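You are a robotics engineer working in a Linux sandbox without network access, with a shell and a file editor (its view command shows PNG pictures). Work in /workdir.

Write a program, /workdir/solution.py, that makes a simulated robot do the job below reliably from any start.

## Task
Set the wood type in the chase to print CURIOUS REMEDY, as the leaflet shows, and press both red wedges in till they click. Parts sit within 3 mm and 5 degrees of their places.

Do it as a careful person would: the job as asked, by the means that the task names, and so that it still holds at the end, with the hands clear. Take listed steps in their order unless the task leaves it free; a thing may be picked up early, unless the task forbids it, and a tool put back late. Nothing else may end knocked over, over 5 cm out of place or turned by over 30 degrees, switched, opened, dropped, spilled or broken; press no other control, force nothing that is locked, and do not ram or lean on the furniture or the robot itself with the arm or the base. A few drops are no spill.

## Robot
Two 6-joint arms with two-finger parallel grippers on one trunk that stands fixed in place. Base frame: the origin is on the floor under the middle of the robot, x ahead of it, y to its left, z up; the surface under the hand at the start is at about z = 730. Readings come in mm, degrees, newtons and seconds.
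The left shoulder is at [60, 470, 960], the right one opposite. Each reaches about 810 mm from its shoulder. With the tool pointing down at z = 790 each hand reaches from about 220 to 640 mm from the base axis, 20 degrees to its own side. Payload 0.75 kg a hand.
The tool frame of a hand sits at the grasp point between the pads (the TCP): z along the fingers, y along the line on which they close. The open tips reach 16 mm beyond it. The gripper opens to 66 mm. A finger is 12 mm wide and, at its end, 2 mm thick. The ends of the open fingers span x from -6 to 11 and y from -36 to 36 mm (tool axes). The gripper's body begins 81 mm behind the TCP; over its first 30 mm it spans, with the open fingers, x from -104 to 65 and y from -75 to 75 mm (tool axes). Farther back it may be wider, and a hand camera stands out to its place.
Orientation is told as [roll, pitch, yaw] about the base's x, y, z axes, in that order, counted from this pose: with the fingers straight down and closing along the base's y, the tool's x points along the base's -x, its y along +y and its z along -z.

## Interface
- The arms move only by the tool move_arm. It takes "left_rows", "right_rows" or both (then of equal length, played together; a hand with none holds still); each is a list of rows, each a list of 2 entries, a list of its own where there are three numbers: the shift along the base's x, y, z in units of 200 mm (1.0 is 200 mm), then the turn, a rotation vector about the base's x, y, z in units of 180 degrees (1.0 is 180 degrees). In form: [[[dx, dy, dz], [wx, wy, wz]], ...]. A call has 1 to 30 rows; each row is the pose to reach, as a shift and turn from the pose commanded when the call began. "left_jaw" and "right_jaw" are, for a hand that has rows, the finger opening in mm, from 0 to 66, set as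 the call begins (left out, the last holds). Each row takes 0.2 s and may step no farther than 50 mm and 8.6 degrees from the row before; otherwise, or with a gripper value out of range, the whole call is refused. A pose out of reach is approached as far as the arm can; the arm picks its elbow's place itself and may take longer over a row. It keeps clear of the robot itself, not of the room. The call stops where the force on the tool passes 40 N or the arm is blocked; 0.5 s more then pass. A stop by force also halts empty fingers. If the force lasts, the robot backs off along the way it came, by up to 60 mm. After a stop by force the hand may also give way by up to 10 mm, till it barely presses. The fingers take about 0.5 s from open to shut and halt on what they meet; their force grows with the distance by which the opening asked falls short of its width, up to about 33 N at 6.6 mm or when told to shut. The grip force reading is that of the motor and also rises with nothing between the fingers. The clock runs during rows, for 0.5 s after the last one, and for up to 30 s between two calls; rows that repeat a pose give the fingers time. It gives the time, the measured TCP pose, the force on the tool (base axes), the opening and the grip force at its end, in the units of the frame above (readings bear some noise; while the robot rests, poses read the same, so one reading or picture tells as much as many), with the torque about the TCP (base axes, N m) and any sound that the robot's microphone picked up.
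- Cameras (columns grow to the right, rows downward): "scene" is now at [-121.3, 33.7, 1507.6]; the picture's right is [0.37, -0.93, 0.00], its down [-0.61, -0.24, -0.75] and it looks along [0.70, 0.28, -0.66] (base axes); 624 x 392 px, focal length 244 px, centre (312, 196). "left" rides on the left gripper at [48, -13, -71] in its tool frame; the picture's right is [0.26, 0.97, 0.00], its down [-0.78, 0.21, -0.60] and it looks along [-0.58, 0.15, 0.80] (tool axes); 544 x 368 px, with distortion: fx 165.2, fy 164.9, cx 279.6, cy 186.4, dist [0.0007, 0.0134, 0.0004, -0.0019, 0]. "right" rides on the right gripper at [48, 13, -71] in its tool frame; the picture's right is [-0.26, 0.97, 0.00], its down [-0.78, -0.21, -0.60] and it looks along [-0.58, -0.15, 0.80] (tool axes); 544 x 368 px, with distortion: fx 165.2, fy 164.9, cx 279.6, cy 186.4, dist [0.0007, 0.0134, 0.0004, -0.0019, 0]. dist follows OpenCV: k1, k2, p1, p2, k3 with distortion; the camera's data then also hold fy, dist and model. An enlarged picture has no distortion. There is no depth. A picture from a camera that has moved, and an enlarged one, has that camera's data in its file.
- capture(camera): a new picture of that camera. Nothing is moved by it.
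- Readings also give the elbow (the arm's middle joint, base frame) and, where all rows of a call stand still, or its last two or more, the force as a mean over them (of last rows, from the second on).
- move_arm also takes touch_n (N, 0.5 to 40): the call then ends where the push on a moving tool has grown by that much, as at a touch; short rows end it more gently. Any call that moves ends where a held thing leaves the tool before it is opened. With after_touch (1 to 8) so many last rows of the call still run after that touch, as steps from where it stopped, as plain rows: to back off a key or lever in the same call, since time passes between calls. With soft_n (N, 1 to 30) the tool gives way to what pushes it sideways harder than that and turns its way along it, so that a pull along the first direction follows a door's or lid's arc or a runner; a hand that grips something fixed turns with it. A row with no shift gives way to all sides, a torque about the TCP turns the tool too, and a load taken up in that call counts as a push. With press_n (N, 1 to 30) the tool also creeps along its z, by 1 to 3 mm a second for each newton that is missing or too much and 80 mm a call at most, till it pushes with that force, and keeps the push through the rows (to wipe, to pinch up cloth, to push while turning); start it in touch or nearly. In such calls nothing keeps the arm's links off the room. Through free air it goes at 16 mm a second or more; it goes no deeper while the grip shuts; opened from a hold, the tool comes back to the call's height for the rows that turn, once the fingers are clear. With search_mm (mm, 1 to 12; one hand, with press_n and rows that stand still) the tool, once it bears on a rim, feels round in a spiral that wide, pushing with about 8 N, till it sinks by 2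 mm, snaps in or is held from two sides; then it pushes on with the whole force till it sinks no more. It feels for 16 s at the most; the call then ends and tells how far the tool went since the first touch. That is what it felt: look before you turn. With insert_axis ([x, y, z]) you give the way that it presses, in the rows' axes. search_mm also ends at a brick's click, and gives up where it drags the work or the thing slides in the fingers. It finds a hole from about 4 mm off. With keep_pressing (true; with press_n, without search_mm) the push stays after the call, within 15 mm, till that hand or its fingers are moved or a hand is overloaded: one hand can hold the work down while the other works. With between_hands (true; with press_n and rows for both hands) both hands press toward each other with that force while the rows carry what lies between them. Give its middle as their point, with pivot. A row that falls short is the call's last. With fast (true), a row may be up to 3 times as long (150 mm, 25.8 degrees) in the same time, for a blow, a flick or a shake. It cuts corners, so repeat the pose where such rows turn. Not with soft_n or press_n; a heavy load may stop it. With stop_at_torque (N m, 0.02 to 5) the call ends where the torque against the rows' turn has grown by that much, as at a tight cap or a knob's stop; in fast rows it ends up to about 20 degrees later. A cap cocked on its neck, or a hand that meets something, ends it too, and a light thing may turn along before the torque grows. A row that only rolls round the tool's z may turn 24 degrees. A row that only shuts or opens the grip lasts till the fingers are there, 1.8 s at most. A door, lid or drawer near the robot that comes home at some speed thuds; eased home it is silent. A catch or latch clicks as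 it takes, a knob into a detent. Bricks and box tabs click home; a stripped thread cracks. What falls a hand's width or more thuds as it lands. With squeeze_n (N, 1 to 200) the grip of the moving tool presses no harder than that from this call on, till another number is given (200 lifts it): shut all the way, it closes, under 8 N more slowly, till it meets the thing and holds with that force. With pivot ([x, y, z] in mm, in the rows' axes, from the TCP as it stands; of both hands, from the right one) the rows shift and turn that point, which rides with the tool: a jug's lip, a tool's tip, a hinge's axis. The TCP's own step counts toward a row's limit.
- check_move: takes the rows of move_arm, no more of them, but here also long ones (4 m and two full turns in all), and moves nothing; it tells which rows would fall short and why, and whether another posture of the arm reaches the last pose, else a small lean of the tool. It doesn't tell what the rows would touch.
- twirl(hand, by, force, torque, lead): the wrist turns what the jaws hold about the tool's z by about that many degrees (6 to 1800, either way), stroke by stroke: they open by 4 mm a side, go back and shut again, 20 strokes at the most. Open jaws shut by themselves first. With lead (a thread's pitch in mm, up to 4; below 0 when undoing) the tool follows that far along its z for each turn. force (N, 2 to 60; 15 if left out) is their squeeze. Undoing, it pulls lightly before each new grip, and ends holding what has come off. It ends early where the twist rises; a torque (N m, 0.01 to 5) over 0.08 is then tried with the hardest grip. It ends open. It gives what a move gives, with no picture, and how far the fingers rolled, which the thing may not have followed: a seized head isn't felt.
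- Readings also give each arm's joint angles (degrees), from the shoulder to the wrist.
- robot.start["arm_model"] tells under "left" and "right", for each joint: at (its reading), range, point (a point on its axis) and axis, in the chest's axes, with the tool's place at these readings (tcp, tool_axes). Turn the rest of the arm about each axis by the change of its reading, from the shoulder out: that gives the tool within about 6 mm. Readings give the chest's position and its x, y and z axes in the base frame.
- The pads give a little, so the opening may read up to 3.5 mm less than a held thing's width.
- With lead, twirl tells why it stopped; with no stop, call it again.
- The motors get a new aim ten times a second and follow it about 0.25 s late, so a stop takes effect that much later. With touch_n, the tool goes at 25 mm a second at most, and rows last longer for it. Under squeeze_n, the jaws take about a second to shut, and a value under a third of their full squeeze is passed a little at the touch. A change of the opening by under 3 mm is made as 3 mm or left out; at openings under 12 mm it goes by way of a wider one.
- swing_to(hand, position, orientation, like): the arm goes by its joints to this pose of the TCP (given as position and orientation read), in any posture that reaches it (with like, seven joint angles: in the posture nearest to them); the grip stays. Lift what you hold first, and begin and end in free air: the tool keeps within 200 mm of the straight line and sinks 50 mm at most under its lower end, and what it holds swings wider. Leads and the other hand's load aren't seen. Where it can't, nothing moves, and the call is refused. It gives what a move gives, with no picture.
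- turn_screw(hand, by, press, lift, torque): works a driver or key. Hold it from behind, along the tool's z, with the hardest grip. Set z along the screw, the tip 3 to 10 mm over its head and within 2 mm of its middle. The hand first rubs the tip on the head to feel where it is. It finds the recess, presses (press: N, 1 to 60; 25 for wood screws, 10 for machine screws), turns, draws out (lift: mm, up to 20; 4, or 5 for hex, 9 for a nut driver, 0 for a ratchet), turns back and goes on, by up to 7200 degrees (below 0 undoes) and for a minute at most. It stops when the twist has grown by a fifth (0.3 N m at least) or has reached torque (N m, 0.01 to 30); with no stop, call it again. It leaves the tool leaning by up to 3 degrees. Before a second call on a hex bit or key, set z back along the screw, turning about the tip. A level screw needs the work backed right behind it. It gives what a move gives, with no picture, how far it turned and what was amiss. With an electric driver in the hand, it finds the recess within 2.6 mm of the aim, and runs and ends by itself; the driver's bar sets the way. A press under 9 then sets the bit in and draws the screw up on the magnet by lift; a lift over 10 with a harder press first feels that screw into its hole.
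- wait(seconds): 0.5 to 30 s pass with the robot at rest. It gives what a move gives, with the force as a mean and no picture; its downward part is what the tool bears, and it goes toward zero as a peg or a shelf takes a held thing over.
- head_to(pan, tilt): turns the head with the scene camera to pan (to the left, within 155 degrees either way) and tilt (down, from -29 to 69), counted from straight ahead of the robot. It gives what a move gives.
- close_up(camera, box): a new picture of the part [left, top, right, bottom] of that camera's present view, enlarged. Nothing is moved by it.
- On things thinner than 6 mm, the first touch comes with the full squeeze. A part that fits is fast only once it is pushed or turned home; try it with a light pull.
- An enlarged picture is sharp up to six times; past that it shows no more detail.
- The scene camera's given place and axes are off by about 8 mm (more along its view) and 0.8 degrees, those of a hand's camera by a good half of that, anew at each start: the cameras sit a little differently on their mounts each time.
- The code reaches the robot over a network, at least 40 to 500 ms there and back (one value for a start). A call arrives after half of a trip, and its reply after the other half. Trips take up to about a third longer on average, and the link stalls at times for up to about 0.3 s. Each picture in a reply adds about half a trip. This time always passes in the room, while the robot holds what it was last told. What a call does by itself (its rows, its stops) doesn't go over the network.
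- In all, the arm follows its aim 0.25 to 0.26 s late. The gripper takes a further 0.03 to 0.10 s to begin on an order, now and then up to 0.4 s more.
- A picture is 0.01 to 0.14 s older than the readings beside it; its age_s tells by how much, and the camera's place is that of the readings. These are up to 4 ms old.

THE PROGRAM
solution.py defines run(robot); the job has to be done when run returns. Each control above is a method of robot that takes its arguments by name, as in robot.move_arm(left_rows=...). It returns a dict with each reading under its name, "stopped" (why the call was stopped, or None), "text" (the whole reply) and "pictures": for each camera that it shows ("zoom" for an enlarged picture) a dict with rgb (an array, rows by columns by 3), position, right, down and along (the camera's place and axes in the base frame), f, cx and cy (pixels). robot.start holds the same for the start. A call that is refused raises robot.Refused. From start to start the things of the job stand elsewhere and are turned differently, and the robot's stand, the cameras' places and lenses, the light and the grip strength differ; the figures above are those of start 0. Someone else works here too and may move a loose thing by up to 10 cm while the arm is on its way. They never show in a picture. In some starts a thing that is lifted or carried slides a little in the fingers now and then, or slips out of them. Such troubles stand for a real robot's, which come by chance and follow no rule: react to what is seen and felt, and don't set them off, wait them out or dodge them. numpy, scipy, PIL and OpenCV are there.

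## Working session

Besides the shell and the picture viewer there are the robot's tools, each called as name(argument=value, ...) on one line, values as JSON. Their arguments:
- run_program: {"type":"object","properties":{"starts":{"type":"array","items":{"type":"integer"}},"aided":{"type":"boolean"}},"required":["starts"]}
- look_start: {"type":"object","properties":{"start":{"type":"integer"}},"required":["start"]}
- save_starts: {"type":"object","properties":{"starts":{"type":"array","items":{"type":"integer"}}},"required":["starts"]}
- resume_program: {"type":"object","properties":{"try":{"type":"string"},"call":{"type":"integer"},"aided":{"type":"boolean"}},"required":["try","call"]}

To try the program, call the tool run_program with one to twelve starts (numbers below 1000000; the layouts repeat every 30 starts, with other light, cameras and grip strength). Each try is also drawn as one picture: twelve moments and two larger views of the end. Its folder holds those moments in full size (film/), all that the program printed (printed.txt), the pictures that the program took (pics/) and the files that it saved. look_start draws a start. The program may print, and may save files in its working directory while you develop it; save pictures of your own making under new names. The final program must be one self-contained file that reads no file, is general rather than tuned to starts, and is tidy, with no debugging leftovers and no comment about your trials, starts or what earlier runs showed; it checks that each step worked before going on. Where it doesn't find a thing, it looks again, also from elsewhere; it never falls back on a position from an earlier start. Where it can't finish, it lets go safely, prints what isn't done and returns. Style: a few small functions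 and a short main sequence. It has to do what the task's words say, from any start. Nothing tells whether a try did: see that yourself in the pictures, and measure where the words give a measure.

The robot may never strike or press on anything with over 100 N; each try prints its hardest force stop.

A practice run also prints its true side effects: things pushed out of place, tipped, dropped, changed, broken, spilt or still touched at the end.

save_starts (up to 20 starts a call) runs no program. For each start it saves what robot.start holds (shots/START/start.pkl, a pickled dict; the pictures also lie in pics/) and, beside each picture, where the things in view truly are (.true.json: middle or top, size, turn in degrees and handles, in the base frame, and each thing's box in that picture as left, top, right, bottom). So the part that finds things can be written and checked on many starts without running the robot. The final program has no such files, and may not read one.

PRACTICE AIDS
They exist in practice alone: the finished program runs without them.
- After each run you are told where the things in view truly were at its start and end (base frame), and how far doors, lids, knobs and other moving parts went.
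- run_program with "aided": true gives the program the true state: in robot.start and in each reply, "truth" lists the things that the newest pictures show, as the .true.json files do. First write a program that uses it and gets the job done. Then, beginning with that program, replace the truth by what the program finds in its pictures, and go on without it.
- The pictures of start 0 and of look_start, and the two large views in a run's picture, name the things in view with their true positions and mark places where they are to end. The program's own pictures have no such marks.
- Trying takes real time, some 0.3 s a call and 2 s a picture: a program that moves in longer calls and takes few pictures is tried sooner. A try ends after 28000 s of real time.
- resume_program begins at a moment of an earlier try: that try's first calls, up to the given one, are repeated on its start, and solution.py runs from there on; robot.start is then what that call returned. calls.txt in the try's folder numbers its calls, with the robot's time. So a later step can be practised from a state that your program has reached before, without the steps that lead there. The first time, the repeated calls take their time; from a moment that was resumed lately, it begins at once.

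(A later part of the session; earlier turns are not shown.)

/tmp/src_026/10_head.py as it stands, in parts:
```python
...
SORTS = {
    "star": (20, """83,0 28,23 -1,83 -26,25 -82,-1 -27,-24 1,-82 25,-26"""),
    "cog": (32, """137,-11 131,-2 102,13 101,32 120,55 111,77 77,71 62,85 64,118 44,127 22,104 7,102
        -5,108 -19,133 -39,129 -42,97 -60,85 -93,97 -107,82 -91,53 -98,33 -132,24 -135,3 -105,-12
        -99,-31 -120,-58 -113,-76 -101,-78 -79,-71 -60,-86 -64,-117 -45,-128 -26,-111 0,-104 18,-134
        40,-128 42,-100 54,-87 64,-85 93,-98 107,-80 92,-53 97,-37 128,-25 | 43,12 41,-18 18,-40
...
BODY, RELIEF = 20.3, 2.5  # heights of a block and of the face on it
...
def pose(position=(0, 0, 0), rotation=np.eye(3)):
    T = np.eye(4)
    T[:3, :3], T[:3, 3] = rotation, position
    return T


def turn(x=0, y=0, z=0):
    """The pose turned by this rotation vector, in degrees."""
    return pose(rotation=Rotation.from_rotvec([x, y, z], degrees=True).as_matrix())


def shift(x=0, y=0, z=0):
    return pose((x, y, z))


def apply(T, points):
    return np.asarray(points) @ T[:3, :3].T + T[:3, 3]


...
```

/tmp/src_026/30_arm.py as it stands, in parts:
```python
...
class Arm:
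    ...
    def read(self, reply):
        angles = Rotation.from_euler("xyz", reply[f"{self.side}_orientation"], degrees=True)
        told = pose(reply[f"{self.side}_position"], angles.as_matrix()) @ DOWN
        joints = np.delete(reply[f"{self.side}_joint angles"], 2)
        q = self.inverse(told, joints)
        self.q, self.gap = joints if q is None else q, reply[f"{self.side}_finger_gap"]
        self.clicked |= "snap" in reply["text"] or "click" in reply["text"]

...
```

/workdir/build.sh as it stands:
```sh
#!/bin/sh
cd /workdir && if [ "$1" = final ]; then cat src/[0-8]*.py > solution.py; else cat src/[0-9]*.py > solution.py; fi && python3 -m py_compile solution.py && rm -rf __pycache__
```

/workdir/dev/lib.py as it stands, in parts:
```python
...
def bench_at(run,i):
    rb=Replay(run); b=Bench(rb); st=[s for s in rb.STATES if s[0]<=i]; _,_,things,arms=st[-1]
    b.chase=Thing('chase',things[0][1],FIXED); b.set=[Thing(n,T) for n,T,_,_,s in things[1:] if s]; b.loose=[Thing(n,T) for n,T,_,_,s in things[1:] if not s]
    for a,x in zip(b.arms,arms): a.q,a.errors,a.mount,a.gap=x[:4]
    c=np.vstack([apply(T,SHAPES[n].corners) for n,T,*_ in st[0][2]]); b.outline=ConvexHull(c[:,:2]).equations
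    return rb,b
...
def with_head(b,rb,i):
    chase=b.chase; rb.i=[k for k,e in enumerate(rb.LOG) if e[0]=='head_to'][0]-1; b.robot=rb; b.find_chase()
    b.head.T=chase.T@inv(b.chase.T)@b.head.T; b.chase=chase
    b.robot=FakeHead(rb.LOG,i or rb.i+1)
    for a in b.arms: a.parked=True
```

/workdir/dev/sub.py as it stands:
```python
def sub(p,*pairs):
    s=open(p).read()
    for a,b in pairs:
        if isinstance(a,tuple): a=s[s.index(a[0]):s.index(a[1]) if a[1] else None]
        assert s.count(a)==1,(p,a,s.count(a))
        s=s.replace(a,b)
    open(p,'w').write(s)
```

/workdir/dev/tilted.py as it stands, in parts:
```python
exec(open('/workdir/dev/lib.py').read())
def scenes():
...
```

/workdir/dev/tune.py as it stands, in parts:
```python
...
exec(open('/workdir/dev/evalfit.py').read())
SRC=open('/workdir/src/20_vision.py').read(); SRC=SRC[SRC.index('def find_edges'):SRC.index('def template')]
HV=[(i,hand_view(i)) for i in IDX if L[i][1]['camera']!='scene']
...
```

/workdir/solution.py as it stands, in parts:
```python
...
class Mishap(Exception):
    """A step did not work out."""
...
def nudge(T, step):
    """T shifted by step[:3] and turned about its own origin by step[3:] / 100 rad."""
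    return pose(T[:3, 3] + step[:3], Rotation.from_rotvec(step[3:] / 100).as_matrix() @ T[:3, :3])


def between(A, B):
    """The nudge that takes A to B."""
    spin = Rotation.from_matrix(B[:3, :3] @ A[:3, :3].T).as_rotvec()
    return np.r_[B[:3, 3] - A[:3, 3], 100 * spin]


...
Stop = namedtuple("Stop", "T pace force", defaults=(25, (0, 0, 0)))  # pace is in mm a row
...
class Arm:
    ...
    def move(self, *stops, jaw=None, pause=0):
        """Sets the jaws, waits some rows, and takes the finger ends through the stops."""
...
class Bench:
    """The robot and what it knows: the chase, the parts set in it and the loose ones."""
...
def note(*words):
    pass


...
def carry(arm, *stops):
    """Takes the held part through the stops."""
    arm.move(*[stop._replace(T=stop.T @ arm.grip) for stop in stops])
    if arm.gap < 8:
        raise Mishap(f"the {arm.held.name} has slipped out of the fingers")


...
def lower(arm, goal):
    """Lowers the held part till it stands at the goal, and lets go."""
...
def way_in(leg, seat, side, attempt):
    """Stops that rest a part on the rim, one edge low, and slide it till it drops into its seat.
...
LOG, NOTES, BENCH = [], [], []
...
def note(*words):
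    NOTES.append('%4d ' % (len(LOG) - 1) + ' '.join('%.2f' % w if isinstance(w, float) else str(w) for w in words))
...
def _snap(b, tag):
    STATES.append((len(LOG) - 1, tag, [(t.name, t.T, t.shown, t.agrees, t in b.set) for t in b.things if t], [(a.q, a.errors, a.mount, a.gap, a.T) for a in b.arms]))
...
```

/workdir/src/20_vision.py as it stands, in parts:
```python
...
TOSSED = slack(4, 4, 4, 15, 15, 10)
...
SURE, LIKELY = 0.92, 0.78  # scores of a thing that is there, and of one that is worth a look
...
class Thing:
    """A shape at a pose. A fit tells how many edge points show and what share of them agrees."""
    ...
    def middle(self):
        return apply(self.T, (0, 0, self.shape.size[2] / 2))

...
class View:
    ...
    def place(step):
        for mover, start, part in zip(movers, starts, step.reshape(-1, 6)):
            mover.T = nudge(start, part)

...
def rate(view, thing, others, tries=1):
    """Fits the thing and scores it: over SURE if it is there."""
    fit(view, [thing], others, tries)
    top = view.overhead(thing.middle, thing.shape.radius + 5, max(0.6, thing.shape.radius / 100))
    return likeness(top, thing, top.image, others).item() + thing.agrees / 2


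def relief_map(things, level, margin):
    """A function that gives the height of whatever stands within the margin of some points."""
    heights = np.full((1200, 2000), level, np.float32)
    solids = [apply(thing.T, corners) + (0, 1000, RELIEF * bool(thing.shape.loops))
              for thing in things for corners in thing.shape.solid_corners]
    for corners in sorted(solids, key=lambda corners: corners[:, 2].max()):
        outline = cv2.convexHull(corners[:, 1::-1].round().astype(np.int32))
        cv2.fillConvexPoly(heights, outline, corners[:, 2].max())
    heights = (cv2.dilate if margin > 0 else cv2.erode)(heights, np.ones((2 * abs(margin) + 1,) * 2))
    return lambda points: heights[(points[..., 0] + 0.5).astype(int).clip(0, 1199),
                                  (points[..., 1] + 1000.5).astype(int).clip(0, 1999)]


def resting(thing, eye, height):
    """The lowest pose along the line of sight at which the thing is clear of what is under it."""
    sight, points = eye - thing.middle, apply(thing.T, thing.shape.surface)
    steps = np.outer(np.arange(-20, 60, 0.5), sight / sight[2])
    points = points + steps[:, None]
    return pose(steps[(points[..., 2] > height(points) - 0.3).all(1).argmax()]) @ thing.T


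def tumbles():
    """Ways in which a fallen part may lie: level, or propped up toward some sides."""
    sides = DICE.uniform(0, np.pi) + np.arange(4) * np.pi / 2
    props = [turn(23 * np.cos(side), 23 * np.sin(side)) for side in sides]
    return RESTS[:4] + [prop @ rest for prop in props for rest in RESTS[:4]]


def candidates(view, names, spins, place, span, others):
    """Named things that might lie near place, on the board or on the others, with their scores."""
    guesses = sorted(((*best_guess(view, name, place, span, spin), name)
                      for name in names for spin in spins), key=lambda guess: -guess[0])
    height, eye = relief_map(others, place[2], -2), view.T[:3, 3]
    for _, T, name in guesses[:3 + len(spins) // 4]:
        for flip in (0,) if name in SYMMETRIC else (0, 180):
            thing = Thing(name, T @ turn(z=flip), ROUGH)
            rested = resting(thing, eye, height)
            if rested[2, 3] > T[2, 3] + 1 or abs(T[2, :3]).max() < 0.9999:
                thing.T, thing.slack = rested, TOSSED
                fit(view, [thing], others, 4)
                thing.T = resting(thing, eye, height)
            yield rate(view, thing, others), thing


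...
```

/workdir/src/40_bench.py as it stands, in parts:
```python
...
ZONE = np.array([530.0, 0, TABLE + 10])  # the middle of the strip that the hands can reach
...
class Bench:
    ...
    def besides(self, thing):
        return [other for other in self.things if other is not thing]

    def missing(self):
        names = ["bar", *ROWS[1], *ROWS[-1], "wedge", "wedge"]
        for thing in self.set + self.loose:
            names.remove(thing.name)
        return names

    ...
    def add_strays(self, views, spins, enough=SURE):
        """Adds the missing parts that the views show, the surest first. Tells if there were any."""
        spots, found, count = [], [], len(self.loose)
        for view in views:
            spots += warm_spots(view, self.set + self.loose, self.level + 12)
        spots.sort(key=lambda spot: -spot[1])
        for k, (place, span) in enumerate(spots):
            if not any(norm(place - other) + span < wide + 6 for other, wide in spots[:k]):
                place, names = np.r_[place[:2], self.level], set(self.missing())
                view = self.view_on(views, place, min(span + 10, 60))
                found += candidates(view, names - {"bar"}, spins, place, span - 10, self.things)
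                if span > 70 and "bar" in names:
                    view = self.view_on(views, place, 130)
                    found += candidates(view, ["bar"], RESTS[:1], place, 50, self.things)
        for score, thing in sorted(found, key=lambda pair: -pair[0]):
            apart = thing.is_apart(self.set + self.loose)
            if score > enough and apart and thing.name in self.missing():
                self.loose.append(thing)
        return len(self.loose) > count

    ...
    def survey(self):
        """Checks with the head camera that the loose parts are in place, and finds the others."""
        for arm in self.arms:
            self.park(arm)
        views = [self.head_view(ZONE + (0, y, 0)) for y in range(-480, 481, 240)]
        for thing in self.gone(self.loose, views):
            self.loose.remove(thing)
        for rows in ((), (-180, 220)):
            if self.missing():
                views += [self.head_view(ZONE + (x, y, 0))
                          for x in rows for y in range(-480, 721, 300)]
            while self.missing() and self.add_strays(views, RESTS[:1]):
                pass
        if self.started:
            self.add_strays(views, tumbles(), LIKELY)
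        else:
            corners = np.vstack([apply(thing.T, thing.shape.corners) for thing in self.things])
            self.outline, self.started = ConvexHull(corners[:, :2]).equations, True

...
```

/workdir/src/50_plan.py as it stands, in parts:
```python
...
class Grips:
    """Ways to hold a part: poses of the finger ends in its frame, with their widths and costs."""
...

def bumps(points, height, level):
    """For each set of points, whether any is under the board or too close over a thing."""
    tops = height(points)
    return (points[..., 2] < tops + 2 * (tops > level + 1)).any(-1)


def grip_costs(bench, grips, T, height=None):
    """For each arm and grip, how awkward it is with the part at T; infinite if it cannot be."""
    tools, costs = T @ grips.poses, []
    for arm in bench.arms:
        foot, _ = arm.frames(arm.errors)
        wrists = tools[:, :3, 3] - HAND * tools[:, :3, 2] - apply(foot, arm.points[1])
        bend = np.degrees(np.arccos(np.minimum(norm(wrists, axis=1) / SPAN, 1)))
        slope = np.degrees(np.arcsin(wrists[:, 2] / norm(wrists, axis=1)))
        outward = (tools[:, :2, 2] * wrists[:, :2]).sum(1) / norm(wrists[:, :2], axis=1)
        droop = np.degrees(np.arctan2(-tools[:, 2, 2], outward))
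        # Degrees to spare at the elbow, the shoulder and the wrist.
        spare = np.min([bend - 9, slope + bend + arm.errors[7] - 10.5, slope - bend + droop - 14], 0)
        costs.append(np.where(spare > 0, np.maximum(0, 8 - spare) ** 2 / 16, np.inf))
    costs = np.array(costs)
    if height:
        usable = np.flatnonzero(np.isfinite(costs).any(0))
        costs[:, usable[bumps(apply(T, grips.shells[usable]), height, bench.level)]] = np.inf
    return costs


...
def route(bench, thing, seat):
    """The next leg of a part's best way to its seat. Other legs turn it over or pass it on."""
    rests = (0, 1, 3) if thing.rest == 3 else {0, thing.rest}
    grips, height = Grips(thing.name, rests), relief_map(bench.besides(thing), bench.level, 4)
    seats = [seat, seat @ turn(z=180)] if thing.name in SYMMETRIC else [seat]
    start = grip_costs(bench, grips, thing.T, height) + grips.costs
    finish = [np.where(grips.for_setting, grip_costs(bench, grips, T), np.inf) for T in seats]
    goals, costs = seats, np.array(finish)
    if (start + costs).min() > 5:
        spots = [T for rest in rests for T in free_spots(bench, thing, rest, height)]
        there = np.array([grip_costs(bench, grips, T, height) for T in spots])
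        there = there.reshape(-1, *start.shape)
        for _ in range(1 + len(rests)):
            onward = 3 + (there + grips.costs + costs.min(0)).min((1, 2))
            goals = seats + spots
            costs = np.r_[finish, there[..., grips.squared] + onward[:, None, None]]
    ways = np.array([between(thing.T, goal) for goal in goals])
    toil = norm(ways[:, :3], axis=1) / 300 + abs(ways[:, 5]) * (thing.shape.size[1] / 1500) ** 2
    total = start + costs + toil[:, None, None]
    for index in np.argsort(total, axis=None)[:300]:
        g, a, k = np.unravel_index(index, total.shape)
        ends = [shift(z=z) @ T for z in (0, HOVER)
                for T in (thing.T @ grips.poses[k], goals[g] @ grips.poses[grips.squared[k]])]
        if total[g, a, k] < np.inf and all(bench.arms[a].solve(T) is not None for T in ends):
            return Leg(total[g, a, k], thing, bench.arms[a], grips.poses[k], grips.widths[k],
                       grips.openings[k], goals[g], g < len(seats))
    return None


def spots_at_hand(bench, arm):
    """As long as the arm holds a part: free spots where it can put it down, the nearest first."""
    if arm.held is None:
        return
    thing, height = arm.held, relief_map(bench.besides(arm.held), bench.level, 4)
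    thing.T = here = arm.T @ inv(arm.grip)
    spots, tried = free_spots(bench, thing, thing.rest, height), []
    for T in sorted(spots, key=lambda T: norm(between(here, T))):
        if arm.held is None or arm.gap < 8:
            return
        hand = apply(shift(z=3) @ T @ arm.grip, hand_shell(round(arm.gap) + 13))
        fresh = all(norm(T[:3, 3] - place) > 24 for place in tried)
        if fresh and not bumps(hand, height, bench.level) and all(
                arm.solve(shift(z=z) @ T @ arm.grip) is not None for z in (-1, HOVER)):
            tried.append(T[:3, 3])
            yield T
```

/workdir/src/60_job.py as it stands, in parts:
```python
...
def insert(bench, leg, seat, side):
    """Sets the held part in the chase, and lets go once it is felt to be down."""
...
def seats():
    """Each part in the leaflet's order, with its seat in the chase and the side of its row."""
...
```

View /tmp/m.png

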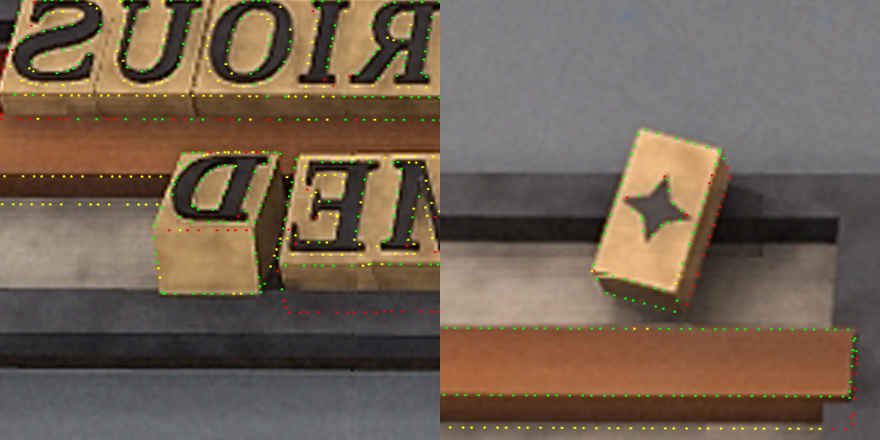

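```bash
cd /workdir && cat > /tmp/e5.py <<'EOF'
import sys; sys.path.insert(0,'/workdir/dev')
from sub import sub
sub('src/40_bench.py',
("""        spots.sort(key=lambda spot: -spot[1])
""","""        spots = sorted((spot for spot in spots if abs(spot[0][0] - ZONE[0]) < 260),
                       key=lambda spot: -spot[1])
"""),
("""            self.add_strays(views, tumbles(), LIKELY)
        else:
""","""            if self.missing():
                self.add_strays(views, tumbles(), LIKELY)
        else:
"""))
sub('src/20_vision.py',
("""            yield rate(view, thing, others), thing
""","""            score = rate(view, thing, others)
            thing.T = resting(thing, eye, height) if thing.slack is TOSSED else thing.T
            yield score, thing
"""))
sub('src/50_plan.py',
("""    start = grip_costs(bench, grips, thing.T, height) + grips.costs
""","""    start = grip_costs(bench, grips, thing.T, height) + grips.costs
    if thing.middle[2] > bench.level + thing.shape.size.min() / 2 + 3 or start.min() == np.inf:
        start = np.minimum(start, 12 + grips.costs + grip_costs(bench, grips, thing.T, tight))
"""))
EOF
cat > /tmp/a6.py <<'EOF'
exec(open('/workdir/dev/tilted.py').read())
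rb,b=bench_at('runs/025_start45',269); S=list(seats()); C=b.chase.T
def free(thing,margin,give):
    g=Grips(thing.name,{0,thing.rest}); h=relief_map(b.besides(thing),b.level,margin)
    return int(np.isfinite(grip_costs(b,g,thing.T,lambda p:h(p)-give)).sum())
for k in (3,5,8,10,13,15):
    name,seat,side=S[k]; b.set=[Thing(n,C@s) for n,s,_ in S[:k]]; b.loose=[]; out=[]
    w=SORTS[name][0]
    for tag,T in (('seat',seat),('flip',seat@turn(z=180)),('rim',seat@shift(0,2,5.3)@turn(y=-17*side)),('bar',seat@shift(0,2,6)@turn(y=19*side)),
                  ('rim26',seat@shift(8*side,2,7.9)@turn(y=-26*side)),('lean',seat@shift(0,3,w/2*.64)@turn(x=-40)),
                  ('side',seat@shift(0,15,w/2)@turn(x=90)@shift(z=-11)),('down',seat@shift(0,2,22.8)@turn(x=180))):
        t=Thing(name,C@T); out.append('%s %d/%d/%d'%(tag,free(t,4,0),free(t,2,2),free(t,1,3.5)))
    print(name,' | '.join(out),flush=True)
EOF
sed -i 's/^sub(.src\/50_plan.py.,$/if 0: sub("x",/' /tmp/e5.py; python3 /tmp/e5.py; timeout 570 python3 /tmp/a6.py
```

```text
U seat 6/24/38 | flip 6/24/38 | rim 21/57/96 | bar 18/60/69 | rim26 0/23/69 | lean 120/184/217 | side 196/236/267 | down 6/24/38
I seat 6/32/48 | flip 6/32/48 | rim 10/63/106 | bar 0/84/101 | rim26 0/28/72 | lean 81/144/179 | side 0/59/73 | down 6/32/50
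S seat 6/32/54 | flip 6/32/54 | rim 30/68/115 | bar 28/113/127 | rim26 0/31/79 | lean 66/115/207 | side 216/281/337 | down 6/32/54
E seat 6/30/50 | flip 6/30/50 | rim 23/64/92 | bar 27/105/124 | rim26 0/25/70 | lean 87/154/191 | side 191/247/279 | down 6/30/50
D seat 6/32/54 | flip 6/32/54 | rim 24/69/113 | bar 28/116/131 | rim26 0/30/77 | lean 104/172/222 | side 253/312/357 | down 6/32/54
cog seat 6/32/54 | flip 6/32/54 | rim 28/70/122 | bar 28/118/142 | rim26 0/39/78 | lean 99/146/216 | side 405/439/455 | down 6/32/54
```

```bash
cd /workdir && cat > /tmp/e6.py <<'EOF'
import sys; sys.path.insert(0,'/workdir/dev')
from sub import sub
sub('src/20_vision.py',
(("def relief_map(","def resting("),
'''def relief_map(things, level, margin=4, lift=2):
    """A function that gives the height at some points, with all things made wider and taller."""
    heights = np.full((1200, 2000), level, np.float32)
    solids = [apply(thing.T, corners) + (0, 1000, lift + RELIEF * bool(thing.shape.loops))
              for thing in things for corners in thing.shape.solid_corners]
    for corners in sorted(solids, key=lambda corners: corners[:, 2].max()):
        outline = cv2.convexHull(corners[:, 1::-1].round().astype(np.int32))
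        cv2.fillConvexPoly(heights, outline, corners[:, 2].max())
    widen = cv2.dilate if margin > 0 else cv2.erode
    heights = widen(heights, np.ones((2 * abs(margin) + 1,) * 2))
    return lambda points: heights[(points[..., 0] + 0.5).astype(int).clip(0, 1199),
                                  (points[..., 1] + 1000.5).astype(int).clip(0, 1999)]


'''),
("relief_map(others, place[2], -2)","relief_map(others, place[2], -2, 0)"))
sub('src/50_plan.py',
(("def bumps(","def grip_costs("),
'''def bumps(points, height):
    return (points[..., 2] < height(points)).any(-1)


'''),
("height, bench.level)]] = np.inf","height)]] = np.inf"),
("if fresh and not bumps(hand, height, bench.level) and all(","if fresh and not bumps(hand, height) and all("),
("""    grips, height = Grips(thing.name, rests), relief_map(bench.besides(thing), bench.level, 4)
""","""    grips = Grips(thing.name, rests)
    height, *tighter = [relief_map(bench.besides(thing), bench.level, margin, margin - 2)
                        for margin in (4, 2, 1)]
"""),
("""    start = grip_costs(bench, grips, thing.T, height) + grips.costs
""","""    start = grips.costs + np.min([12 * k + grip_costs(bench, grips, thing.T, room)
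                                  for k, room in enumerate([height, *tighter])], 0)
"""),
("relief_map(bench.besides(arm.held), bench.level, 4)","relief_map(bench.besides(arm.held), bench.level)"))
EOF
python3 /tmp/e6.py; cat > /tmp/a4.py <<'EOF'
exec(open('/workdir/dev/tilted.py').read())
def seat_of(b,name):
    return [b.chase.T@s for n,s,_ in seats() if n==name][0]
for run,name,first in (('runs/025_start45','D',229),('runs/025_start52','star',45)):
    rb,b=bench_at(run,first+40); with_head(b,rb,first); b.started=True; t0=time.time(); b.survey(); print(b.missing(),'%.0fs'%(time.time()-t0))
    thing=[t for t in b.loose if t.name==name][0]; leg=route(b,thing,seat_of(b,name)); print(inv(b.chase.T)@thing.T,leg.cost,leg.last,(thing.T@leg.grip)[:3,2])
EOF
timeout 570 python3 /tmp/a4.py
```

```text
[] 4s
[[  0.96   0.01   0.29 -30.94]
 [ -0.01   1.     0.02  19.89]
 [ -0.29  -0.02   0.96  11.27]
 [  0.     0.     0.     1.  ]] 6.976904698038662 False [-0.03 -0.02 -1.  ]
[] 100s
[[  0.86   0.24  -0.44  43.16]
 [ -0.27   0.96   0.01 -62.68]
 [  0.43   0.11   0.9   14.63]
 [  0.     0.     0.     1.  ]] 4.57020445329589 False [ 0.52 -0.02 -0.86]
```

```bash
cd /workdir && tail -qn1 runs/025_*/notes.txt | tr '\n' ' '; cat > dev/drop_test.py <<'EOF'

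# ================================================================ practice test: let parts fall
_insert, DROPPED, LOST = insert, set(), []
def insert(bench, leg, seat, side):
    arm, name = leg.arm, leg.thing.name
    key = tuple(seat[:2, 3].round())
    rng = np.random.default_rng(int(1000 * abs(arm.q.sum())))
    if key not in DROPPED:
        DROPPED.add(key)
        if rng.uniform() < (0.5 if name in ('wedge', 'bar') else 0.25):
            (hover, near, *_), _ = way_in(leg, seat, side, 0)
            share = rng.choice([0, 0, 0.1, 0.2, rng.uniform(0.1, 0.9)])
            here = arm.T @ inv(arm.grip)
            T = nudge(hover.T, share * between(hover.T, here))
            T = shift(*rng.normal(0, 4, 2), rng.uniform(-9, 0) * (share == 0)) @ T @ turn(*rng.normal(0, 4, 3))
            carry(arm, Stop(shift(z=10) @ T), Stop(T)); arm.move(Stop(arm.T), jaw=62, pause=3); arm.held = None
            note('DROP', name, (inv(seat) @ T)[:3, 3]); LOST.append(name)
            raise Mishap('dropped on purpose')
    return _insert(bench, leg, seat, side)
_survey = Bench.survey
def survey(self):
    _survey(self)
    if LOST:
        note('survey', [(t.name, int(t.rest), t.middle.round().tolist(), round(float(np.degrees(np.arccos(t.T[2, 2].clip(-1, 1))))), round(float(t.agrees), 2)) for t in self.loose if t.name == LOST[-1]])
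        truth = [t for e in LOG[-16:] for t in e[2].get('truth') or [] if (' %s ' % LOST[-1].lower()) in ' ' + t['name'].lower() + ' ']
        note('truth', sorted({(t['name'], tuple(t['centre']), t['tilt']) for t in truth[-3:]}))
    _snap(self, 'head')
Bench.survey = survey
EOF
./build.sh && cat dev/drop_test.py >> solution.py && python3 -m py_compile solution.py
```

```text
cpu 259 cpu 612 cpu 243 cpu 246 cpu 208 cpu 259 cpu 309 cpu 261 cpu 568 cpu 232 cpu 295 cpu 214 
```

run_program(starts=[44,45,46,47,49,52,53,55], aided=true)

```text
start 44: the program ran to its end; ended at 920 s after 254 calls; force stops 0; side effects: none; picture: runs/027_start44/film.png
truly, at the start (base frame, mm): spacing bar middle [625.0, 195.0, 747.0], turned -89.0 degrees; star type block middle [606.0, 365.0, 753.0], turned 85.0 degrees; letter c block middle [528.0, 15.0, 753.0], turned -88.0 degrees; letter u block middle [450.0, 15.0, 753.0], turned -92.0 degrees; letter r block middle [528.0, -51.0, 753.0], turned -83.0 degrees; letter i block middle [606.0, 431.0, 753.0], turned -94.0 degrees; letter o block middle [528.0, 497.0, 753.0], turned -97.0 degrees; letter u block middle [450.0, 365.0, 753.0], turned -92.0 degrees; letter s block middle [450.0, -51.0, 753.0], turned 97.0 degrees; letter r block middle [528.0, 431.0, 753.0], turned -84.0 degrees; letter e block middle [450.0, 431.0, 753.0], turned 85.0 degrees; letter m block middle [606.0, 15.0, 753.0], turned -91.0 degrees; letter e block middle [528.0, -117.0, 753.0], turned -83.0 degrees; letter d block middle [450.0, 497.0, 753.0], turned 96.0 degrees; letter y block middle [450.0, -117.0, 753.0], turned -88.0 degrees; cog type block middle [528.0, 365.0, 753.0], turned -88.0 degrees
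truly, at the end (base frame, mm): spacing bar middle [494.0, 189.0, 753.0], turned -90.0 degrees; star type block middle [523.0, 96.0, 759.0], turned 90.0 degrees; letter c block middle [523.0, 119.0, 759.0], turned -90.0 degrees; letter u block middle [584.0, 168.0, 759.0], turned -61.0 degrees; letter r block middle [523.0, 171.0, 759.0], turned -89.0 degrees; letter i block middle [523.0, 192.0, 759.0], turned -90.0 degrees; letter o block middle [524.0, 213.0, 759.0], turned -90.0 degrees; letter u block middle [523.0, 145.0, 759.0], turned -90.0 degrees; letter s block middle [450.0, -51.0, 753.0], turned 97.0 degrees; letter r block middle [526.0, 264.0, 759.0], turned -8.0 degrees; letter e block middle [450.0, 431.0, 753.0], turned 85.0 degrees; letter m block middle [606.0, 15.0, 753.0], turned -91.0 degrees; letter e block middle [528.0, -117.0, 753.0], turned -83.0 degrees; letter d block middle [450.0, 497.0, 753.0], turned 96.0 degrees; letter y block middle [450.0, -117.0, 753.0], turned -88.0 degrees; cog type block middle [528.0, 365.0, 753.0], turned -88.0 degrees
Not finished: the U does not stay in its place. Not set: cog, D, M, wedge, S, E, Y, wedge, E, U, R.

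start 45: the program ran to its end; ended at 1230 s after 451 calls; force stops 1, the hardest at 40 N; side effects: none; picture: runs/027_start45/film.png
truly, at the start (base frame, mm): spacing bar middle [625.0, 195.0, 747.0], turned -89.0 degrees; star type block middle [606.0, 365.0, 753.0], turned 85.0 degrees; letter c block middle [528.0, 15.0, 753.0], turned -88.0 degrees; letter u block middle [450.0, 15.0, 753.0], turned -92.0 degrees; letter r block middle [528.0, -51.0, 753.0], turned -83.0 degrees; letter i block middle [606.0, 431.0, 753.0], turned -94.0 degrees; letter o block middle [528.0, 497.0, 753.0], turned -97.0 degrees; letter u block middle [450.0, 365.0, 753.0], turned -92.0 degrees; letter s block middle [450.0, -51.0, 753.0], turned 97.0 degrees; letter r block middle [528.0, 431.0, 753.0], turned -84.0 degrees; letter e block middle [450.0, 431.0, 753.0], turned 85.0 degrees; letter m block middle [606.0, 15.0, 753.0], turned -91.0 degrees; letter e block middle [528.0, -117.0, 753.0], turned -83.0 degrees; letter d block middle [450.0, 497.0, 753.0], turned 96.0 degrees; letter y block middle [450.0, -117.0, 753.0], turned -88.0 degrees; cog type block middle [528.0, 365.0, 753.0], turned -88.0 degrees
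truly, at the end (base frame, mm): spacing bar middle [495.0, 189.0, 753.0], turned -90.0 degrees; star type block middle [523.0, 96.0, 759.0], turned -90.0 degrees; letter c block middle [523.0, 119.0, 759.0], turned -90.0 degrees; letter u block middle [523.0, 145.0, 759.0], turned -90.0 degrees; letter r block middle [467.0, 99.0, 759.0], turned -90.0 degrees; letter o block middle [524.0, 211.0, 759.0], turned -90.0 degrees; letter u block middle [524.0, 238.0, 759.0], turned -90.0 degrees; letter s block middle [524.0, 265.0, 759.0], turned -90.0 degrees; letter r block middle [524.0, 171.0, 759.0], turned -90.0 degrees; letter e block middle [466.0, 130.0, 759.0], turned -178.0 degrees; letter m block middle [606.0, 15.0, 753.0], turned -91.0 degrees; letter e block middle [287.0, 582.0, 742.0], turned 0.0 degrees; letter d block middle [450.0, 497.0, 753.0], turned 96.0 degrees; letter y block middle [450.0, -117.0, 753.0], turned -88.0 degrees; cog type block middle [528.0, 365.0, 753.0], turned -88.0 degrees; red wedge middle [652.0, -115.0, 751.0], turned -90.0 degrees
Not finished: the left hand's picture does not fit. Not set: wedge, cog, D, wedge, Y, M, E, E.

start 46: the program ran to its end; ended at 1102 s after 404 calls; force stops 0; side effects: none; picture: runs/027_start46/film.png
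truly, at the start (base frame, mm): spacing bar middle [625.0, 195.0, 747.0], turned -89.0 degrees; star type block middle [606.0, 365.0, 753.0], turned 85.0 degrees; letter c block middle [528.0, 15.0, 753.0], turned -88.0 degrees; letter u block middle [450.0, 15.0, 753.0], turned -92.0 degrees; letter r block middle [528.0, -51.0, 753.0], turned -83.0 degrees; letter i block middle [606.0, 431.0, 753.0], turned -94.0 degrees; letter o block middle [528.0, 497.0, 753.0], turned -97.0 degrees; letter u block middle [450.0, 365.0, 753.0], turned -92.0 degrees; letter s block middle [450.0, -51.0, 753.0], turned 97.0 degrees; letter r block middle [528.0, 431.0, 753.0], turned -84.0 degrees; letter e block middle [450.0, 431.0, 753.0], turned 85.0 degrees; letter m block middle [606.0, 15.0, 753.0], turned -91.0 degrees; letter e block middle [528.0, -117.0, 753.0], turned -83.0 degrees; letter d block middle [450.0, 497.0, 753.0], turned 96.0 degrees; letter y block middle [450.0, -117.0, 753.0], turned -88.0 degrees; cog type block middle [528.0, 365.0, 753.0], turned -88.0 degrees
truly, at the end (base frame, mm): spacing bar middle [496.0, 189.0, 753.0], turned -90.0 degrees; star type block middle [524.0, 96.0, 759.0], turned 90.0 degrees; letter c block middle [524.0, 119.0, 759.0], turned -90.0 degrees; letter u block middle [524.0, 145.0, 759.0], turned -90.0 degrees; letter r block middle [467.0, 99.0, 759.0], turned -90.0 degrees; letter i block middle [524.0, 191.0, 759.0], turned -90.0 degrees; letter o block middle [524.0, 211.0, 759.0], turned -90.0 degrees; letter u block middle [524.0, 237.0, 759.0], turned -90.0 degrees; letter s block middle [524.0, 263.0, 759.0], turned -90.0 degrees; letter r block middle [524.0, 171.0, 759.0], turned -90.0 degrees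; letter e block middle [467.0, 124.0, 759.0], turned -90.0 degrees; letter m block middle [467.0, 152.0, 759.0], turned -90.0 degrees; letter e block middle [467.0, 180.0, 759.0], turned -90.0 degrees; letter d block middle [467.0, 205.0, 759.0], turned -90.0 degrees; letter y block middle [467.0, 231.0, 759.0], turned -90.0 degrees; cog type block middle [467.0, 260.0, 759.0], turned -90.0 degrees
Both rows are set and both wedges have clicked.

start 47: the program ran to its end; ended at 1461 s after 489 calls; force stops 0; side effects: none; picture: runs/027_start47/film.png
truly, at the start (base frame, mm): spacing bar middle [625.0, 195.0, 747.0], turned -89.0 degrees; star type block middle [606.0, 365.0, 753.0], turned 85.0 degrees; letter c block middle [528.0, 15.0, 753.0], turned -88.0 degrees; letter u block middle [450.0, 15.0, 753.0], turned -92.0 degrees; letter r block middle [528.0, -51.0, 753.0], turned -83.0 degrees; letter i block middle [606.0, 431.0, 753.0], turned -94.0 degrees; letter o block middle [528.0, 497.0, 753.0], turned -97.0 degrees; letter u block middle [450.0, 365.0, 753.0], turned -92.0 degrees; letter s block middle [450.0, -51.0, 753.0], turned 97.0 degrees; letter r block middle [528.0, 431.0, 753.0], turned -84.0 degrees; letter e block middle [450.0, 431.0, 753.0], turned 85.0 degrees; letter m block middle [606.0, 15.0, 753.0], turned -91.0 degrees; letter e block middle [528.0, -117.0, 753.0], turned -83.0 degrees; letter d block middle [450.0, 497.0, 753.0], turned 96.0 degrees; letter y block middle [450.0, -117.0, 753.0], turned -88.0 degrees; cog type block middle [528.0, 365.0, 753.0], turned -88.0 degrees
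truly, at the end (base frame, mm): spacing bar middle [496.0, 189.0, 753.0], turned -90.0 degrees; star type block middle [525.0, 96.0, 759.0], turned 90.0 degrees; letter c block middle [525.0, 119.0, 759.0], turned -90.0 degrees; letter u block middle [525.0, 145.0, 759.0], turned -90.0 degrees; letter r block middle [467.0, 99.0, 759.0], turned -90.0 degrees; letter i block middle [524.0, 191.0, 759.0], turned -90.0 degrees; letter o block middle [524.0, 211.0, 759.0], turned -90.0 degrees; letter u block middle [524.0, 237.0, 759.0], turned -90.0 degrees; letter s block middle [524.0, 263.0, 759.0], turned -90.0 degrees; letter r block middle [524.0, 171.0, 759.0], turned -90.0 degrees; letter e block middle [467.0, 124.0, 759.0], turned -90.0 degrees; letter m block middle [467.0, 152.0, 759.0], turned -90.0 degrees; letter e block middle [467.0, 180.0, 759.0], turned -90.0 degrees; letter d block middle [467.0, 205.0, 759.0], turned -90.0 degrees; letter y block middle [467.0, 231.0, 759.0], turned -90.0 degrees; cog type block middle [467.0, 260.0, 759.0], turned -90.0 degrees
Both rows are set and both wedges have clicked.

start 49: the program ran to its end; ended at 1283 s after 413 calls; force stops 0; side effects: none; picture: runs/027_start49/film.png
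truly, at the start (base frame, mm): spacing bar middle [625.0, 195.0, 747.0], turned -89.0 degrees; star type block middle [606.0, 365.0, 753.0], turned 85.0 degrees; letter c block middle [528.0, 15.0, 753.0], turned -88.0 degrees; letter u block middle [450.0, 15.0, 753.0], turned -92.0 degrees; letter r block middle [528.0, -51.0, 753.0], turned -83.0 degrees; letter i block middle [606.0, 431.0, 753.0], turned -94.0 degrees; letter o block middle [528.0, 497.0, 753.0], turned -97.0 degrees; letter u block middle [450.0, 365.0, 753.0], turned -92.0 degrees; letter s block middle [450.0, -51.0, 753.0], turned 97.0 degrees; letter r block middle [528.0, 431.0, 753.0], turned -84.0 degrees; letter e block middle [450.0, 431.0, 753.0], turned 85.0 degrees; letter m block middle [606.0, 15.0, 753.0], turned -91.0 degrees; letter e block middle [528.0, -117.0, 753.0], turned -83.0 degrees; letter d block middle [450.0, 497.0, 753.0], turned 96.0 degrees; letter y block middle [450.0, -117.0, 753.0], turned -88.0 degrees; cog type block middle [528.0, 365.0, 753.0], turned -88.0 degrees
truly, at the end (base frame, mm): spacing bar middle [495.0, 189.0, 753.0], turned -90.0 degrees; star type block middle [524.0, 96.0, 759.0], turned 90.0 degrees; letter c block middle [524.0, 119.0, 759.0], turned -90.0 degrees; letter u block middle [524.0, 145.0, 759.0], turned -90.0 degrees; letter r block middle [466.0, 99.0, 759.0], turned -90.0 degrees; letter o block middle [524.0, 212.0, 759.0], turned -90.0 degrees; letter u block middle [524.0, 238.0, 759.0], turned -90.0 degrees; letter s block middle [524.0, 266.0, 759.0], turned -90.0 degrees; letter r block middle [524.0, 171.0, 759.0], turned -90.0 degrees; letter e block middle [466.0, 124.0, 759.0], turned -90.0 degrees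; letter m block middle [467.0, 152.0, 759.0], turned -90.0 degrees; letter e block middle [467.0, 191.0, 763.0], turned -95.0 degrees; letter d block middle [449.0, 497.0, 753.0], turned 96.0 degrees; letter y block middle [450.0, -117.0, 753.0], turned -88.0 degrees; cog type block middle [528.0, 365.0, 753.0], turned -88.0 degrees; red wedge middle [652.0, -115.0, 751.0], turned -90.0 degrees
Not finished: no E was found within reach. Not set: wedge, cog, D, wedge, Y, E.

start 52: the program ran to its end; ended at 829 s after 325 calls; force stops 1, the hardest at 40 N; side effects: none; picture: runs/027_start52/film.png
truly, at the start (base frame, mm): spacing bar middle [625.0, 195.0, 747.0], turned -89.0 degrees; star type block middle [606.0, 365.0, 753.0], turned 85.0 degrees; letter c block middle [528.0, 15.0, 753.0], turned -88.0 degrees; letter u block middle [450.0, 15.0, 753.0], turned -92.0 degrees; letter r block middle [528.0, -51.0, 753.0], turned -83.0 degrees; letter i block middle [606.0, 431.0, 753.0], turned -94.0 degrees; letter o block middle [528.0, 497.0, 753.0], turned -97.0 degrees; letter u block middle [450.0, 365.0, 753.0], turned -92.0 degrees; letter s block middle [450.0, -51.0, 753.0], turned 97.0 degrees; letter r block middle [528.0, 431.0, 753.0], turned -84.0 degrees; letter e block middle [450.0, 431.0, 753.0], turned 85.0 degrees; letter m block middle [606.0, 15.0, 753.0], turned -91.0 degrees; letter e block middle [528.0, -117.0, 753.0], turned -83.0 degrees; letter d block middle [450.0, 497.0, 753.0], turned 96.0 degrees; letter y block middle [450.0, -117.0, 753.0], turned -88.0 degrees; cog type block middle [528.0, 365.0, 753.0], turned -88.0 degrees
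truly, at the end (base frame, mm): spacing bar middle [496.0, 188.0, 753.0], turned -90.0 degrees; star type block middle [525.0, 95.0, 759.0], turned 90.0 degrees; letter c block middle [525.0, 118.0, 759.0], turned -90.0 degrees; letter u block middle [525.0, 144.0, 759.0], turned -90.0 degrees; letter r block middle [524.0, 170.0, 759.0], turned -90.0 degrees; letter i block middle [525.0, 190.0, 759.0], turned -90.0 degrees; letter o block middle [605.0, 206.0, 753.0], turned -91.0 degrees; letter u block middle [451.0, 364.0, 753.0], turned -92.0 degrees; letter s block middle [451.0, -52.0, 753.0], turned 97.0 degrees; letter r block middle [525.0, 210.0, 759.0], turned -90.0 degrees; letter e block middle [451.0, 430.0, 753.0], turned 85.0 degrees; letter m block middle [607.0, 14.0, 753.0], turned -91.0 degrees; letter e block middle [529.0, -118.0, 753.0], turned -83.0 degrees; letter d block middle [451.0, 496.0, 753.0], turned 96.0 degrees; letter y block middle [451.0, -118.0, 753.0], turned -88.0 degrees; cog type block middle [529.0, 364.0, 753.0], turned -88.0 degrees
Not finished: the O does not go down into the chase. Not set: cog, wedge, M, U, D, E, O, S, Y, wedge, E, R.

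start 53: the program ran to its end; ended at 614 s after 167 calls; force stops 0; side effects: none; picture: runs/027_start53/film.png
truly, at the start (base frame, mm): spacing bar middle [625.0, 195.0, 747.0], turned -89.0 degrees; star type block middle [606.0, 365.0, 753.0], turned 85.0 degrees; letter c block middle [528.0, 15.0, 753.0], turned -88.0 degrees; letter u block middle [450.0, 15.0, 753.0], turned -92.0 degrees; letter r block middle [528.0, -51.0, 753.0], turned -83.0 degrees; letter i block middle [606.0, 431.0, 753.0], turned -94.0 degrees; letter o block middle [528.0, 497.0, 753.0], turned -97.0 degrees; letter u block middle [450.0, 365.0, 753.0], turned -92.0 degrees; letter s block middle [450.0, -51.0, 753.0], turned 97.0 degrees; letter r block middle [528.0, 431.0, 753.0], turned -84.0 degrees; letter e block middle [450.0, 431.0, 753.0], turned 85.0 degrees; letter m block middle [606.0, 15.0, 753.0], turned -91.0 degrees; letter e block middle [528.0, -117.0, 753.0], turned -83.0 degrees; letter d block middle [450.0, 497.0, 753.0], turned 96.0 degrees; letter y block middle [450.0, -117.0, 753.0], turned -88.0 degrees; cog type block middle [528.0, 365.0, 753.0], turned -88.0 degrees
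truly, at the end (base frame, mm): spacing bar middle [494.0, 190.0, 753.0], turned -90.0 degrees; star type block middle [522.0, 103.0, 763.0], turned 24.0 degrees; letter c block middle [528.0, 15.0, 753.0], turned -88.0 degrees; letter u block middle [450.0, 15.0, 753.0], turned -92.0 degrees; letter r block middle [528.0, -51.0, 753.0], turned -83.0 degrees; letter i block middle [606.0, 431.0, 753.0], turned -94.0 degrees; letter o block middle [528.0, 497.0, 753.0], turned -97.0 degrees; letter u block middle [450.0, 365.0, 753.0], turned -92.0 degrees; letter s block middle [450.0, -51.0, 753.0], turned 97.0 degrees; letter r block middle [528.0, 431.0, 753.0], turned -84.0 degrees; letter e block middle [450.0, 431.0, 753.0], turned 85.0 degrees; letter m block middle [606.0, 15.0, 753.0], turned -91.0 degrees; letter e block middle [528.0, -117.0, 753.0], turned -83.0 degrees; letter d block middle [450.0, 497.0, 753.0], turned 96.0 degrees; letter y block middle [450.0, -117.0, 753.0], turned -88.0 degrees; cog type block middle [528.0, 365.0, 753.0], turned -88.0 degrees
Not finished: the left arm cannot reach [508.  98. 786.]. Not set: cog, wedge, C, R, D, E, U, U, M, O, S, R, wedge, Y, I, E, star.

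start 55: the program ran to its end; ended at 992 s after 282 calls; force stops 0; side effects: none; picture: runs/027_start55/film.png
truly, at the start (base frame, mm): spacing bar middle [625.0, 195.0, 747.0], turned -89.0 degrees; star type block middle [606.0, 365.0, 753.0], turned 85.0 degrees; letter c block middle [528.0, 15.0, 753.0], turned -88.0 degrees; letter u block middle [450.0, 15.0, 753.0], turned -92.0 degrees; letter r block middle [528.0, -51.0, 753.0], turned -83.0 degrees; letter i block middle [606.0, 431.0, 753.0], turned -94.0 degrees; letter o block middle [528.0, 497.0, 753.0], turned -97.0 degrees; letter u block middle [450.0, 365.0, 753.0], turned -92.0 degrees; letter s block middle [450.0, -51.0, 753.0], turned 97.0 degrees; letter r block middle [528.0, 431.0, 753.0], turned -84.0 degrees; letter e block middle [450.0, 431.0, 753.0], turned 85.0 degrees; letter m block middle [606.0, 15.0, 753.0], turned -91.0 degrees; letter e block middle [528.0, -117.0, 753.0], turned -83.0 degrees; letter d block middle [450.0, 497.0, 753.0], turned 96.0 degrees; letter y block middle [450.0, -117.0, 753.0], turned -88.0 degrees; cog type block middle [528.0, 365.0, 753.0], turned -88.0 degrees
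truly, at the end (base frame, mm): spacing bar middle [494.0, 189.0, 753.0], turned -90.0 degrees; star type block middle [523.0, 96.0, 759.0], turned 90.0 degrees; letter c block middle [523.0, 119.0, 759.0], turned -90.0 degrees; letter u block middle [523.0, 145.0, 759.0], turned -90.0 degrees; letter r block middle [528.0, -51.0, 753.0], turned -83.0 degrees; letter i block middle [523.0, 191.0, 759.0], turned -90.0 degrees; letter o block middle [523.0, 211.0, 759.0], turned 90.0 degrees; letter u block middle [522.0, 238.0, 766.0], turned -174.0 degrees; letter s block middle [450.0, -51.0, 753.0], turned 97.0 degrees; letter r block middle [523.0, 171.0, 759.0], turned -90.0 degrees; letter e block middle [450.0, 431.0, 753.0], turned 85.0 degrees; letter m block middle [606.0, 15.0, 753.0], turned -91.0 degrees; letter e block middle [528.0, -117.0, 753.0], turned -83.0 degrees; letter d block middle [450.0, 497.0, 753.0], turned 96.0 degrees; letter y block middle [450.0, -117.0, 753.0], turned -88.0 degrees; cog type block middle [528.0, 365.0, 753.0], turned -88.0 degrees
Not finished: the U does not stay in its place. Not set: cog, wedge, D, S, M, E, wedge, R, Y, E, U.
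```

```bash
cd /workdir && cat > dev/story.sh <<'EOF'
#!/bin/sh
# story.sh run [from] [to]: the notes without the routine lines
awk -v a=${2:-0} -v b=${3:-9999} '$1>=a && $1<=b' runs/$1/notes.txt | grep -v " gone? \| near \| lifted \| down \| wiggled\| missing \[\]" | sed 's/  */ /g; s/ type block//; s/ block//; s/(left hand): //; s/the commanded pose.*//' | cut -c1-170
EOF
chmod +x dev/story.sh; for s in 44 45 46 47 49 52 53 55; do echo $s $(grep "DROP" runs/027_start$s/notes.txt | awk '{print $1,$3}' | tr '\n' ' '); done; dev/story.sh 027_start44 100 | grep -v " grip \| home "
```

```text
44 30 bar 90 U 125 R
45 45 bar 76 star 164 I 268 E
46 80 R 129 O 298 cog 368 wedge
47 64 star 296 cog 432 wedge
49 30 bar 171 R 246 E
52 81 R
53 32 bar 63 star
55 116 O 182 U
 108 survey [('U', 0, [440.0, 360.0, 751.0], 0, 0.0), ('U', 2, [567.0, 161.0, 764.0], 107, 0.7)]
 108 truth [('letter u', (450.0, 365.0, 753.0), 0), ('letter u block', (584.0, 168.0, 759.0), 90)]
 108 LEG U left 0.77 [439.6 360. 740.9] -> [512. 139.6 746.8] [ 0. -0. -1.]
 111 find U 132 0.96
 119 left [ 0.3 -0.2 0.6 0.4 0.1 -0.3] 0.89 True
 119 LEG R left 0.87 [518.1 425.8 740.9] -> [512.1 165.6 746.8] [-0. 0. -1.]
 121 find R 125 0.93
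 125 DROP R [ 8.5 63.8 38.7]
 125 MISHAP dropped on purpose
 143 survey [('R', 0, [516.0, -57.0, 751.0], 0, 0.0), ('R', 3, [512.0, 235.0, 760.0], 178, 0.79)]
 143 truth [('letter r', (523.0, 241.0, 759.0), 180), ('letter r block', (528.0, -51.0, 753.0), 0)]
 143 LEG R right 4.31 [516.2 -57. 740.9] -> [440. 25. 740.9] [-0. 0.3 -0.9]
 146 find R 147 0.95
 152 put [-0.2 -0.9 1.3 0.3 0.2 -0.1]
 154 stands [-0. -1.3 0. 0. -0. -0.8] 0.97
 154 LEG R left 0.59 [440. 23.7 740.9] -> [512.1 165.6 746.8] [-0. -0.1 -1. ]
 159 find R 140 0.94
 167 left [ 0.3 0.3 0.8 -0. -0.6 -0.3] 0.83 True
 167 LEG I left 0.85 [595.7 425.3 740.9] -> [512.1 185.6 746.8] [ 0. 0. -1.]
 170 find I 92 0.91
 178 left [-0. 0.3 0.3 0.6 -0.1 0.3] 0.86 True
 178 LEG O left 0.96 [518.4 491.6 740.9] -> [512.2 205.6 746.8] [ 0. 0. -1.]
 180 find O 114 0.89
 196 left [ 0.3 2.2 0.3 -0.9 0.2 -0.6] 0.72 True
 196 LEG U left 10.50 [568.6 151. 767. ] -> [580. 189.8 758.9] [ 0.4 -0.2 -0.9]
 198 find U 45 0.38
 198 again U 0.74 0.99 0.40 5 [ -5.7 4.9 -8.1 -101.8 -251.3 11.5]
 198 LEG U left 10.49 [563. 155.9 758.9] -> [580. 164.8 758.9] [ 0.1 -0.1 -1. ]
 200 find U 61 0.33
 200 again U 1.00 1.11 0.63 3 [ 8.7 7.8 8.4 26. 136.9 -153.2]
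 200 LEG U left 16.00 [571.7 163.7 767.3] -> [580. 300. 763.7] [ 0.1 -0.3 -0.9]
 202 find U 65 0.08
 202 again U 0.78 1.13 0.74 2 [ 13. 4.7 -2.5 56.2 160.1 113.5]
 202 LEG U left 10.54 [584.6 168.4 764.8] -> [580. 239.8 758.9] [ 0.3 0.1 -0.9]
 205 find U 38 0.42
 205 again U 0.92 1.04 0.64 2 [-24.2 -8.1 -2.3 -19.8 -66.7 301.4]
 205 LEG U left 11.79 [560.5 160.3 762.5] -> [580. 164.8 758.9] [ 0.1 -0.1 -1. ]
 208 find U 76 0.51
 208 again U 0.91 1.16 0.64 5 [ 19.8 6.3 -3.6 -151. 269.1 56.7]
 208 LEG U left 8.25 [580.1 166.7 758.9] -> [580. 175. 740.9] [ 0.7 0.4 -0.6]
 211 find U 213 0.40
 211 again U 0.93 1.14 0.56 2 [ -17.4 -11.1 -0.2 -151.2 269. -0.3]
 211 LEG U left 10.50 [562.7 155.7 758.7] -> [580. 164.8 758.9] [ 0.1 -0.1 -1. ]
 214 find U 73 0.34
 214 again U 1.05 1.12 0.62 2 [ 18.3 11.3 0.2 -7.8 -3.9 311.7]
 214 LEG U left 8.25 [581. 166.9 758.9] -> [580. 175. 740.9] [ 0.7 0.4 -0.6]
 217 find U 215 0.41
 217 again U 0.93 1.19 0.70 5 [ -17.6 -10.7 -0.1 -148.1 266.2 2.3]
 217 LEG U left 10.49 [563.4 156.3 758.8] -> [580. 164.8 758.9] [ 0.2 -0.1 -1. ]
 220 find U 69 0.28
 220 again U 1.00 1.14 0.66 2 [ 17.5 10.5 0.1 147.8 -266.4 -2.4]
 220 LEG U left 8.25 [580.9 166.8 758.9] -> [580. 175. 740.9] [ 0.7 0.4 -0.6]
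 223 find U 214 0.42
 223 again U 0.95 1.05 0.48 5 [ -18.5 -11.2 -0. -131.6 285.3 -0. ]
 223 LEG U left 10.56 [562.4 155.6 758.9] -> [580. 164.8 758.9] [ 0.1 -0.2 -1. ]
 226 find U 64 0.03
 226 again U 0.96 1.18 0.66 2 [ 1.4 1.9 -0. -284.7 -132.8 -0. ]
 226 LEG U left 10.49 [563.7 157.5 758.9] -> [580. 164.8 758.9] [ 0.1 -0.2 -1. ]
 228 find U 67 0.57
 228 again U 1.10 1.17 0.66 2 [ 16.9 9.3 -0. 0. -0. -313.5]
 228 LEG U left 8.25 [580.4 166.8 758.9] -> [580. 175. 740.9] [ 0.7 0.4 -0.6]
 231 find U 213 0.42
 231 again U 0.94 1.04 0.44 5 [ -18.2 -11.2 -0. -135.4 283.5 -0. ]
 231 LEG U left 10.54 [562.2 155.5 758.9] -> [580. 164.8 758.9] [ 0.1 -0.2 -1. ]
 234 find U 64 0.17
 234 again U 0.98 1.18 0.65 5 [ 18.5 11.3 -0. 0. -0. -302.5]
 234 LEG U left 8.25 [580.7 166.9 758.9] -> [580. 175. 740.9] [ 0.7 0.4 -0.6]
 237 find U 217 0.44
 237 again U 0.93 1.20 0.72 2 [ -17.3 -10.4 0.1 -149.9 264.5 3.3]
 237 LEG U left 10.49 [563.4 156.5 758.9] -> [580. 164.8 758.9] [ 0.2 -0.1 -1. ]
 240 find U 73 0.29
 240 again U 1.02 1.11 0.64 2 [ 17.6 10.5 -0.1 -12.2 -10.5 310. ]
 240 LEG U left 8.25 [581.1 167. 758.9] -> [580. 175. 740.9] [ 0.7 0.4 -0.6]
 243 find U 215 0.45
 243 again U 0.97 1.06 0.49 2 [-18.6 -11.1 -0. -0. 0. 302.5]
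 243 LEG U left 10.55 [562.4 155.9 758.9] -> [580. 164.8 758.9] [ 0.1 -0.2 -1. ]
 246 find U 67 0.07
 246 again U 1.00 1.17 0.64 5 [ 18.2 10.8 -0. 133.2 -284.5 0. ]
 246 LEG U left 8.25 [580.6 166.8 758.9] -> [580. 175. 740.9] [ 0.7 0.4 -0.6]
 249 find U 214 0.39
 249 again U 0.94 1.20 0.73 2 [ -17.2 -10.3 -0. -150.5 263.9 3.9]
 249 LEG U left 10.49 [563.5 156.5 758.9] -> [580. 164.8 758.9] [ 0.2 -0.1 -1. ]
 252 find U 55 0.25
 252 again U 1.02 1.12 0.63 2 [ 17.6 10.4 0. -12.2 -11.1 309.3]
 252 END the U does not stay in its place
```

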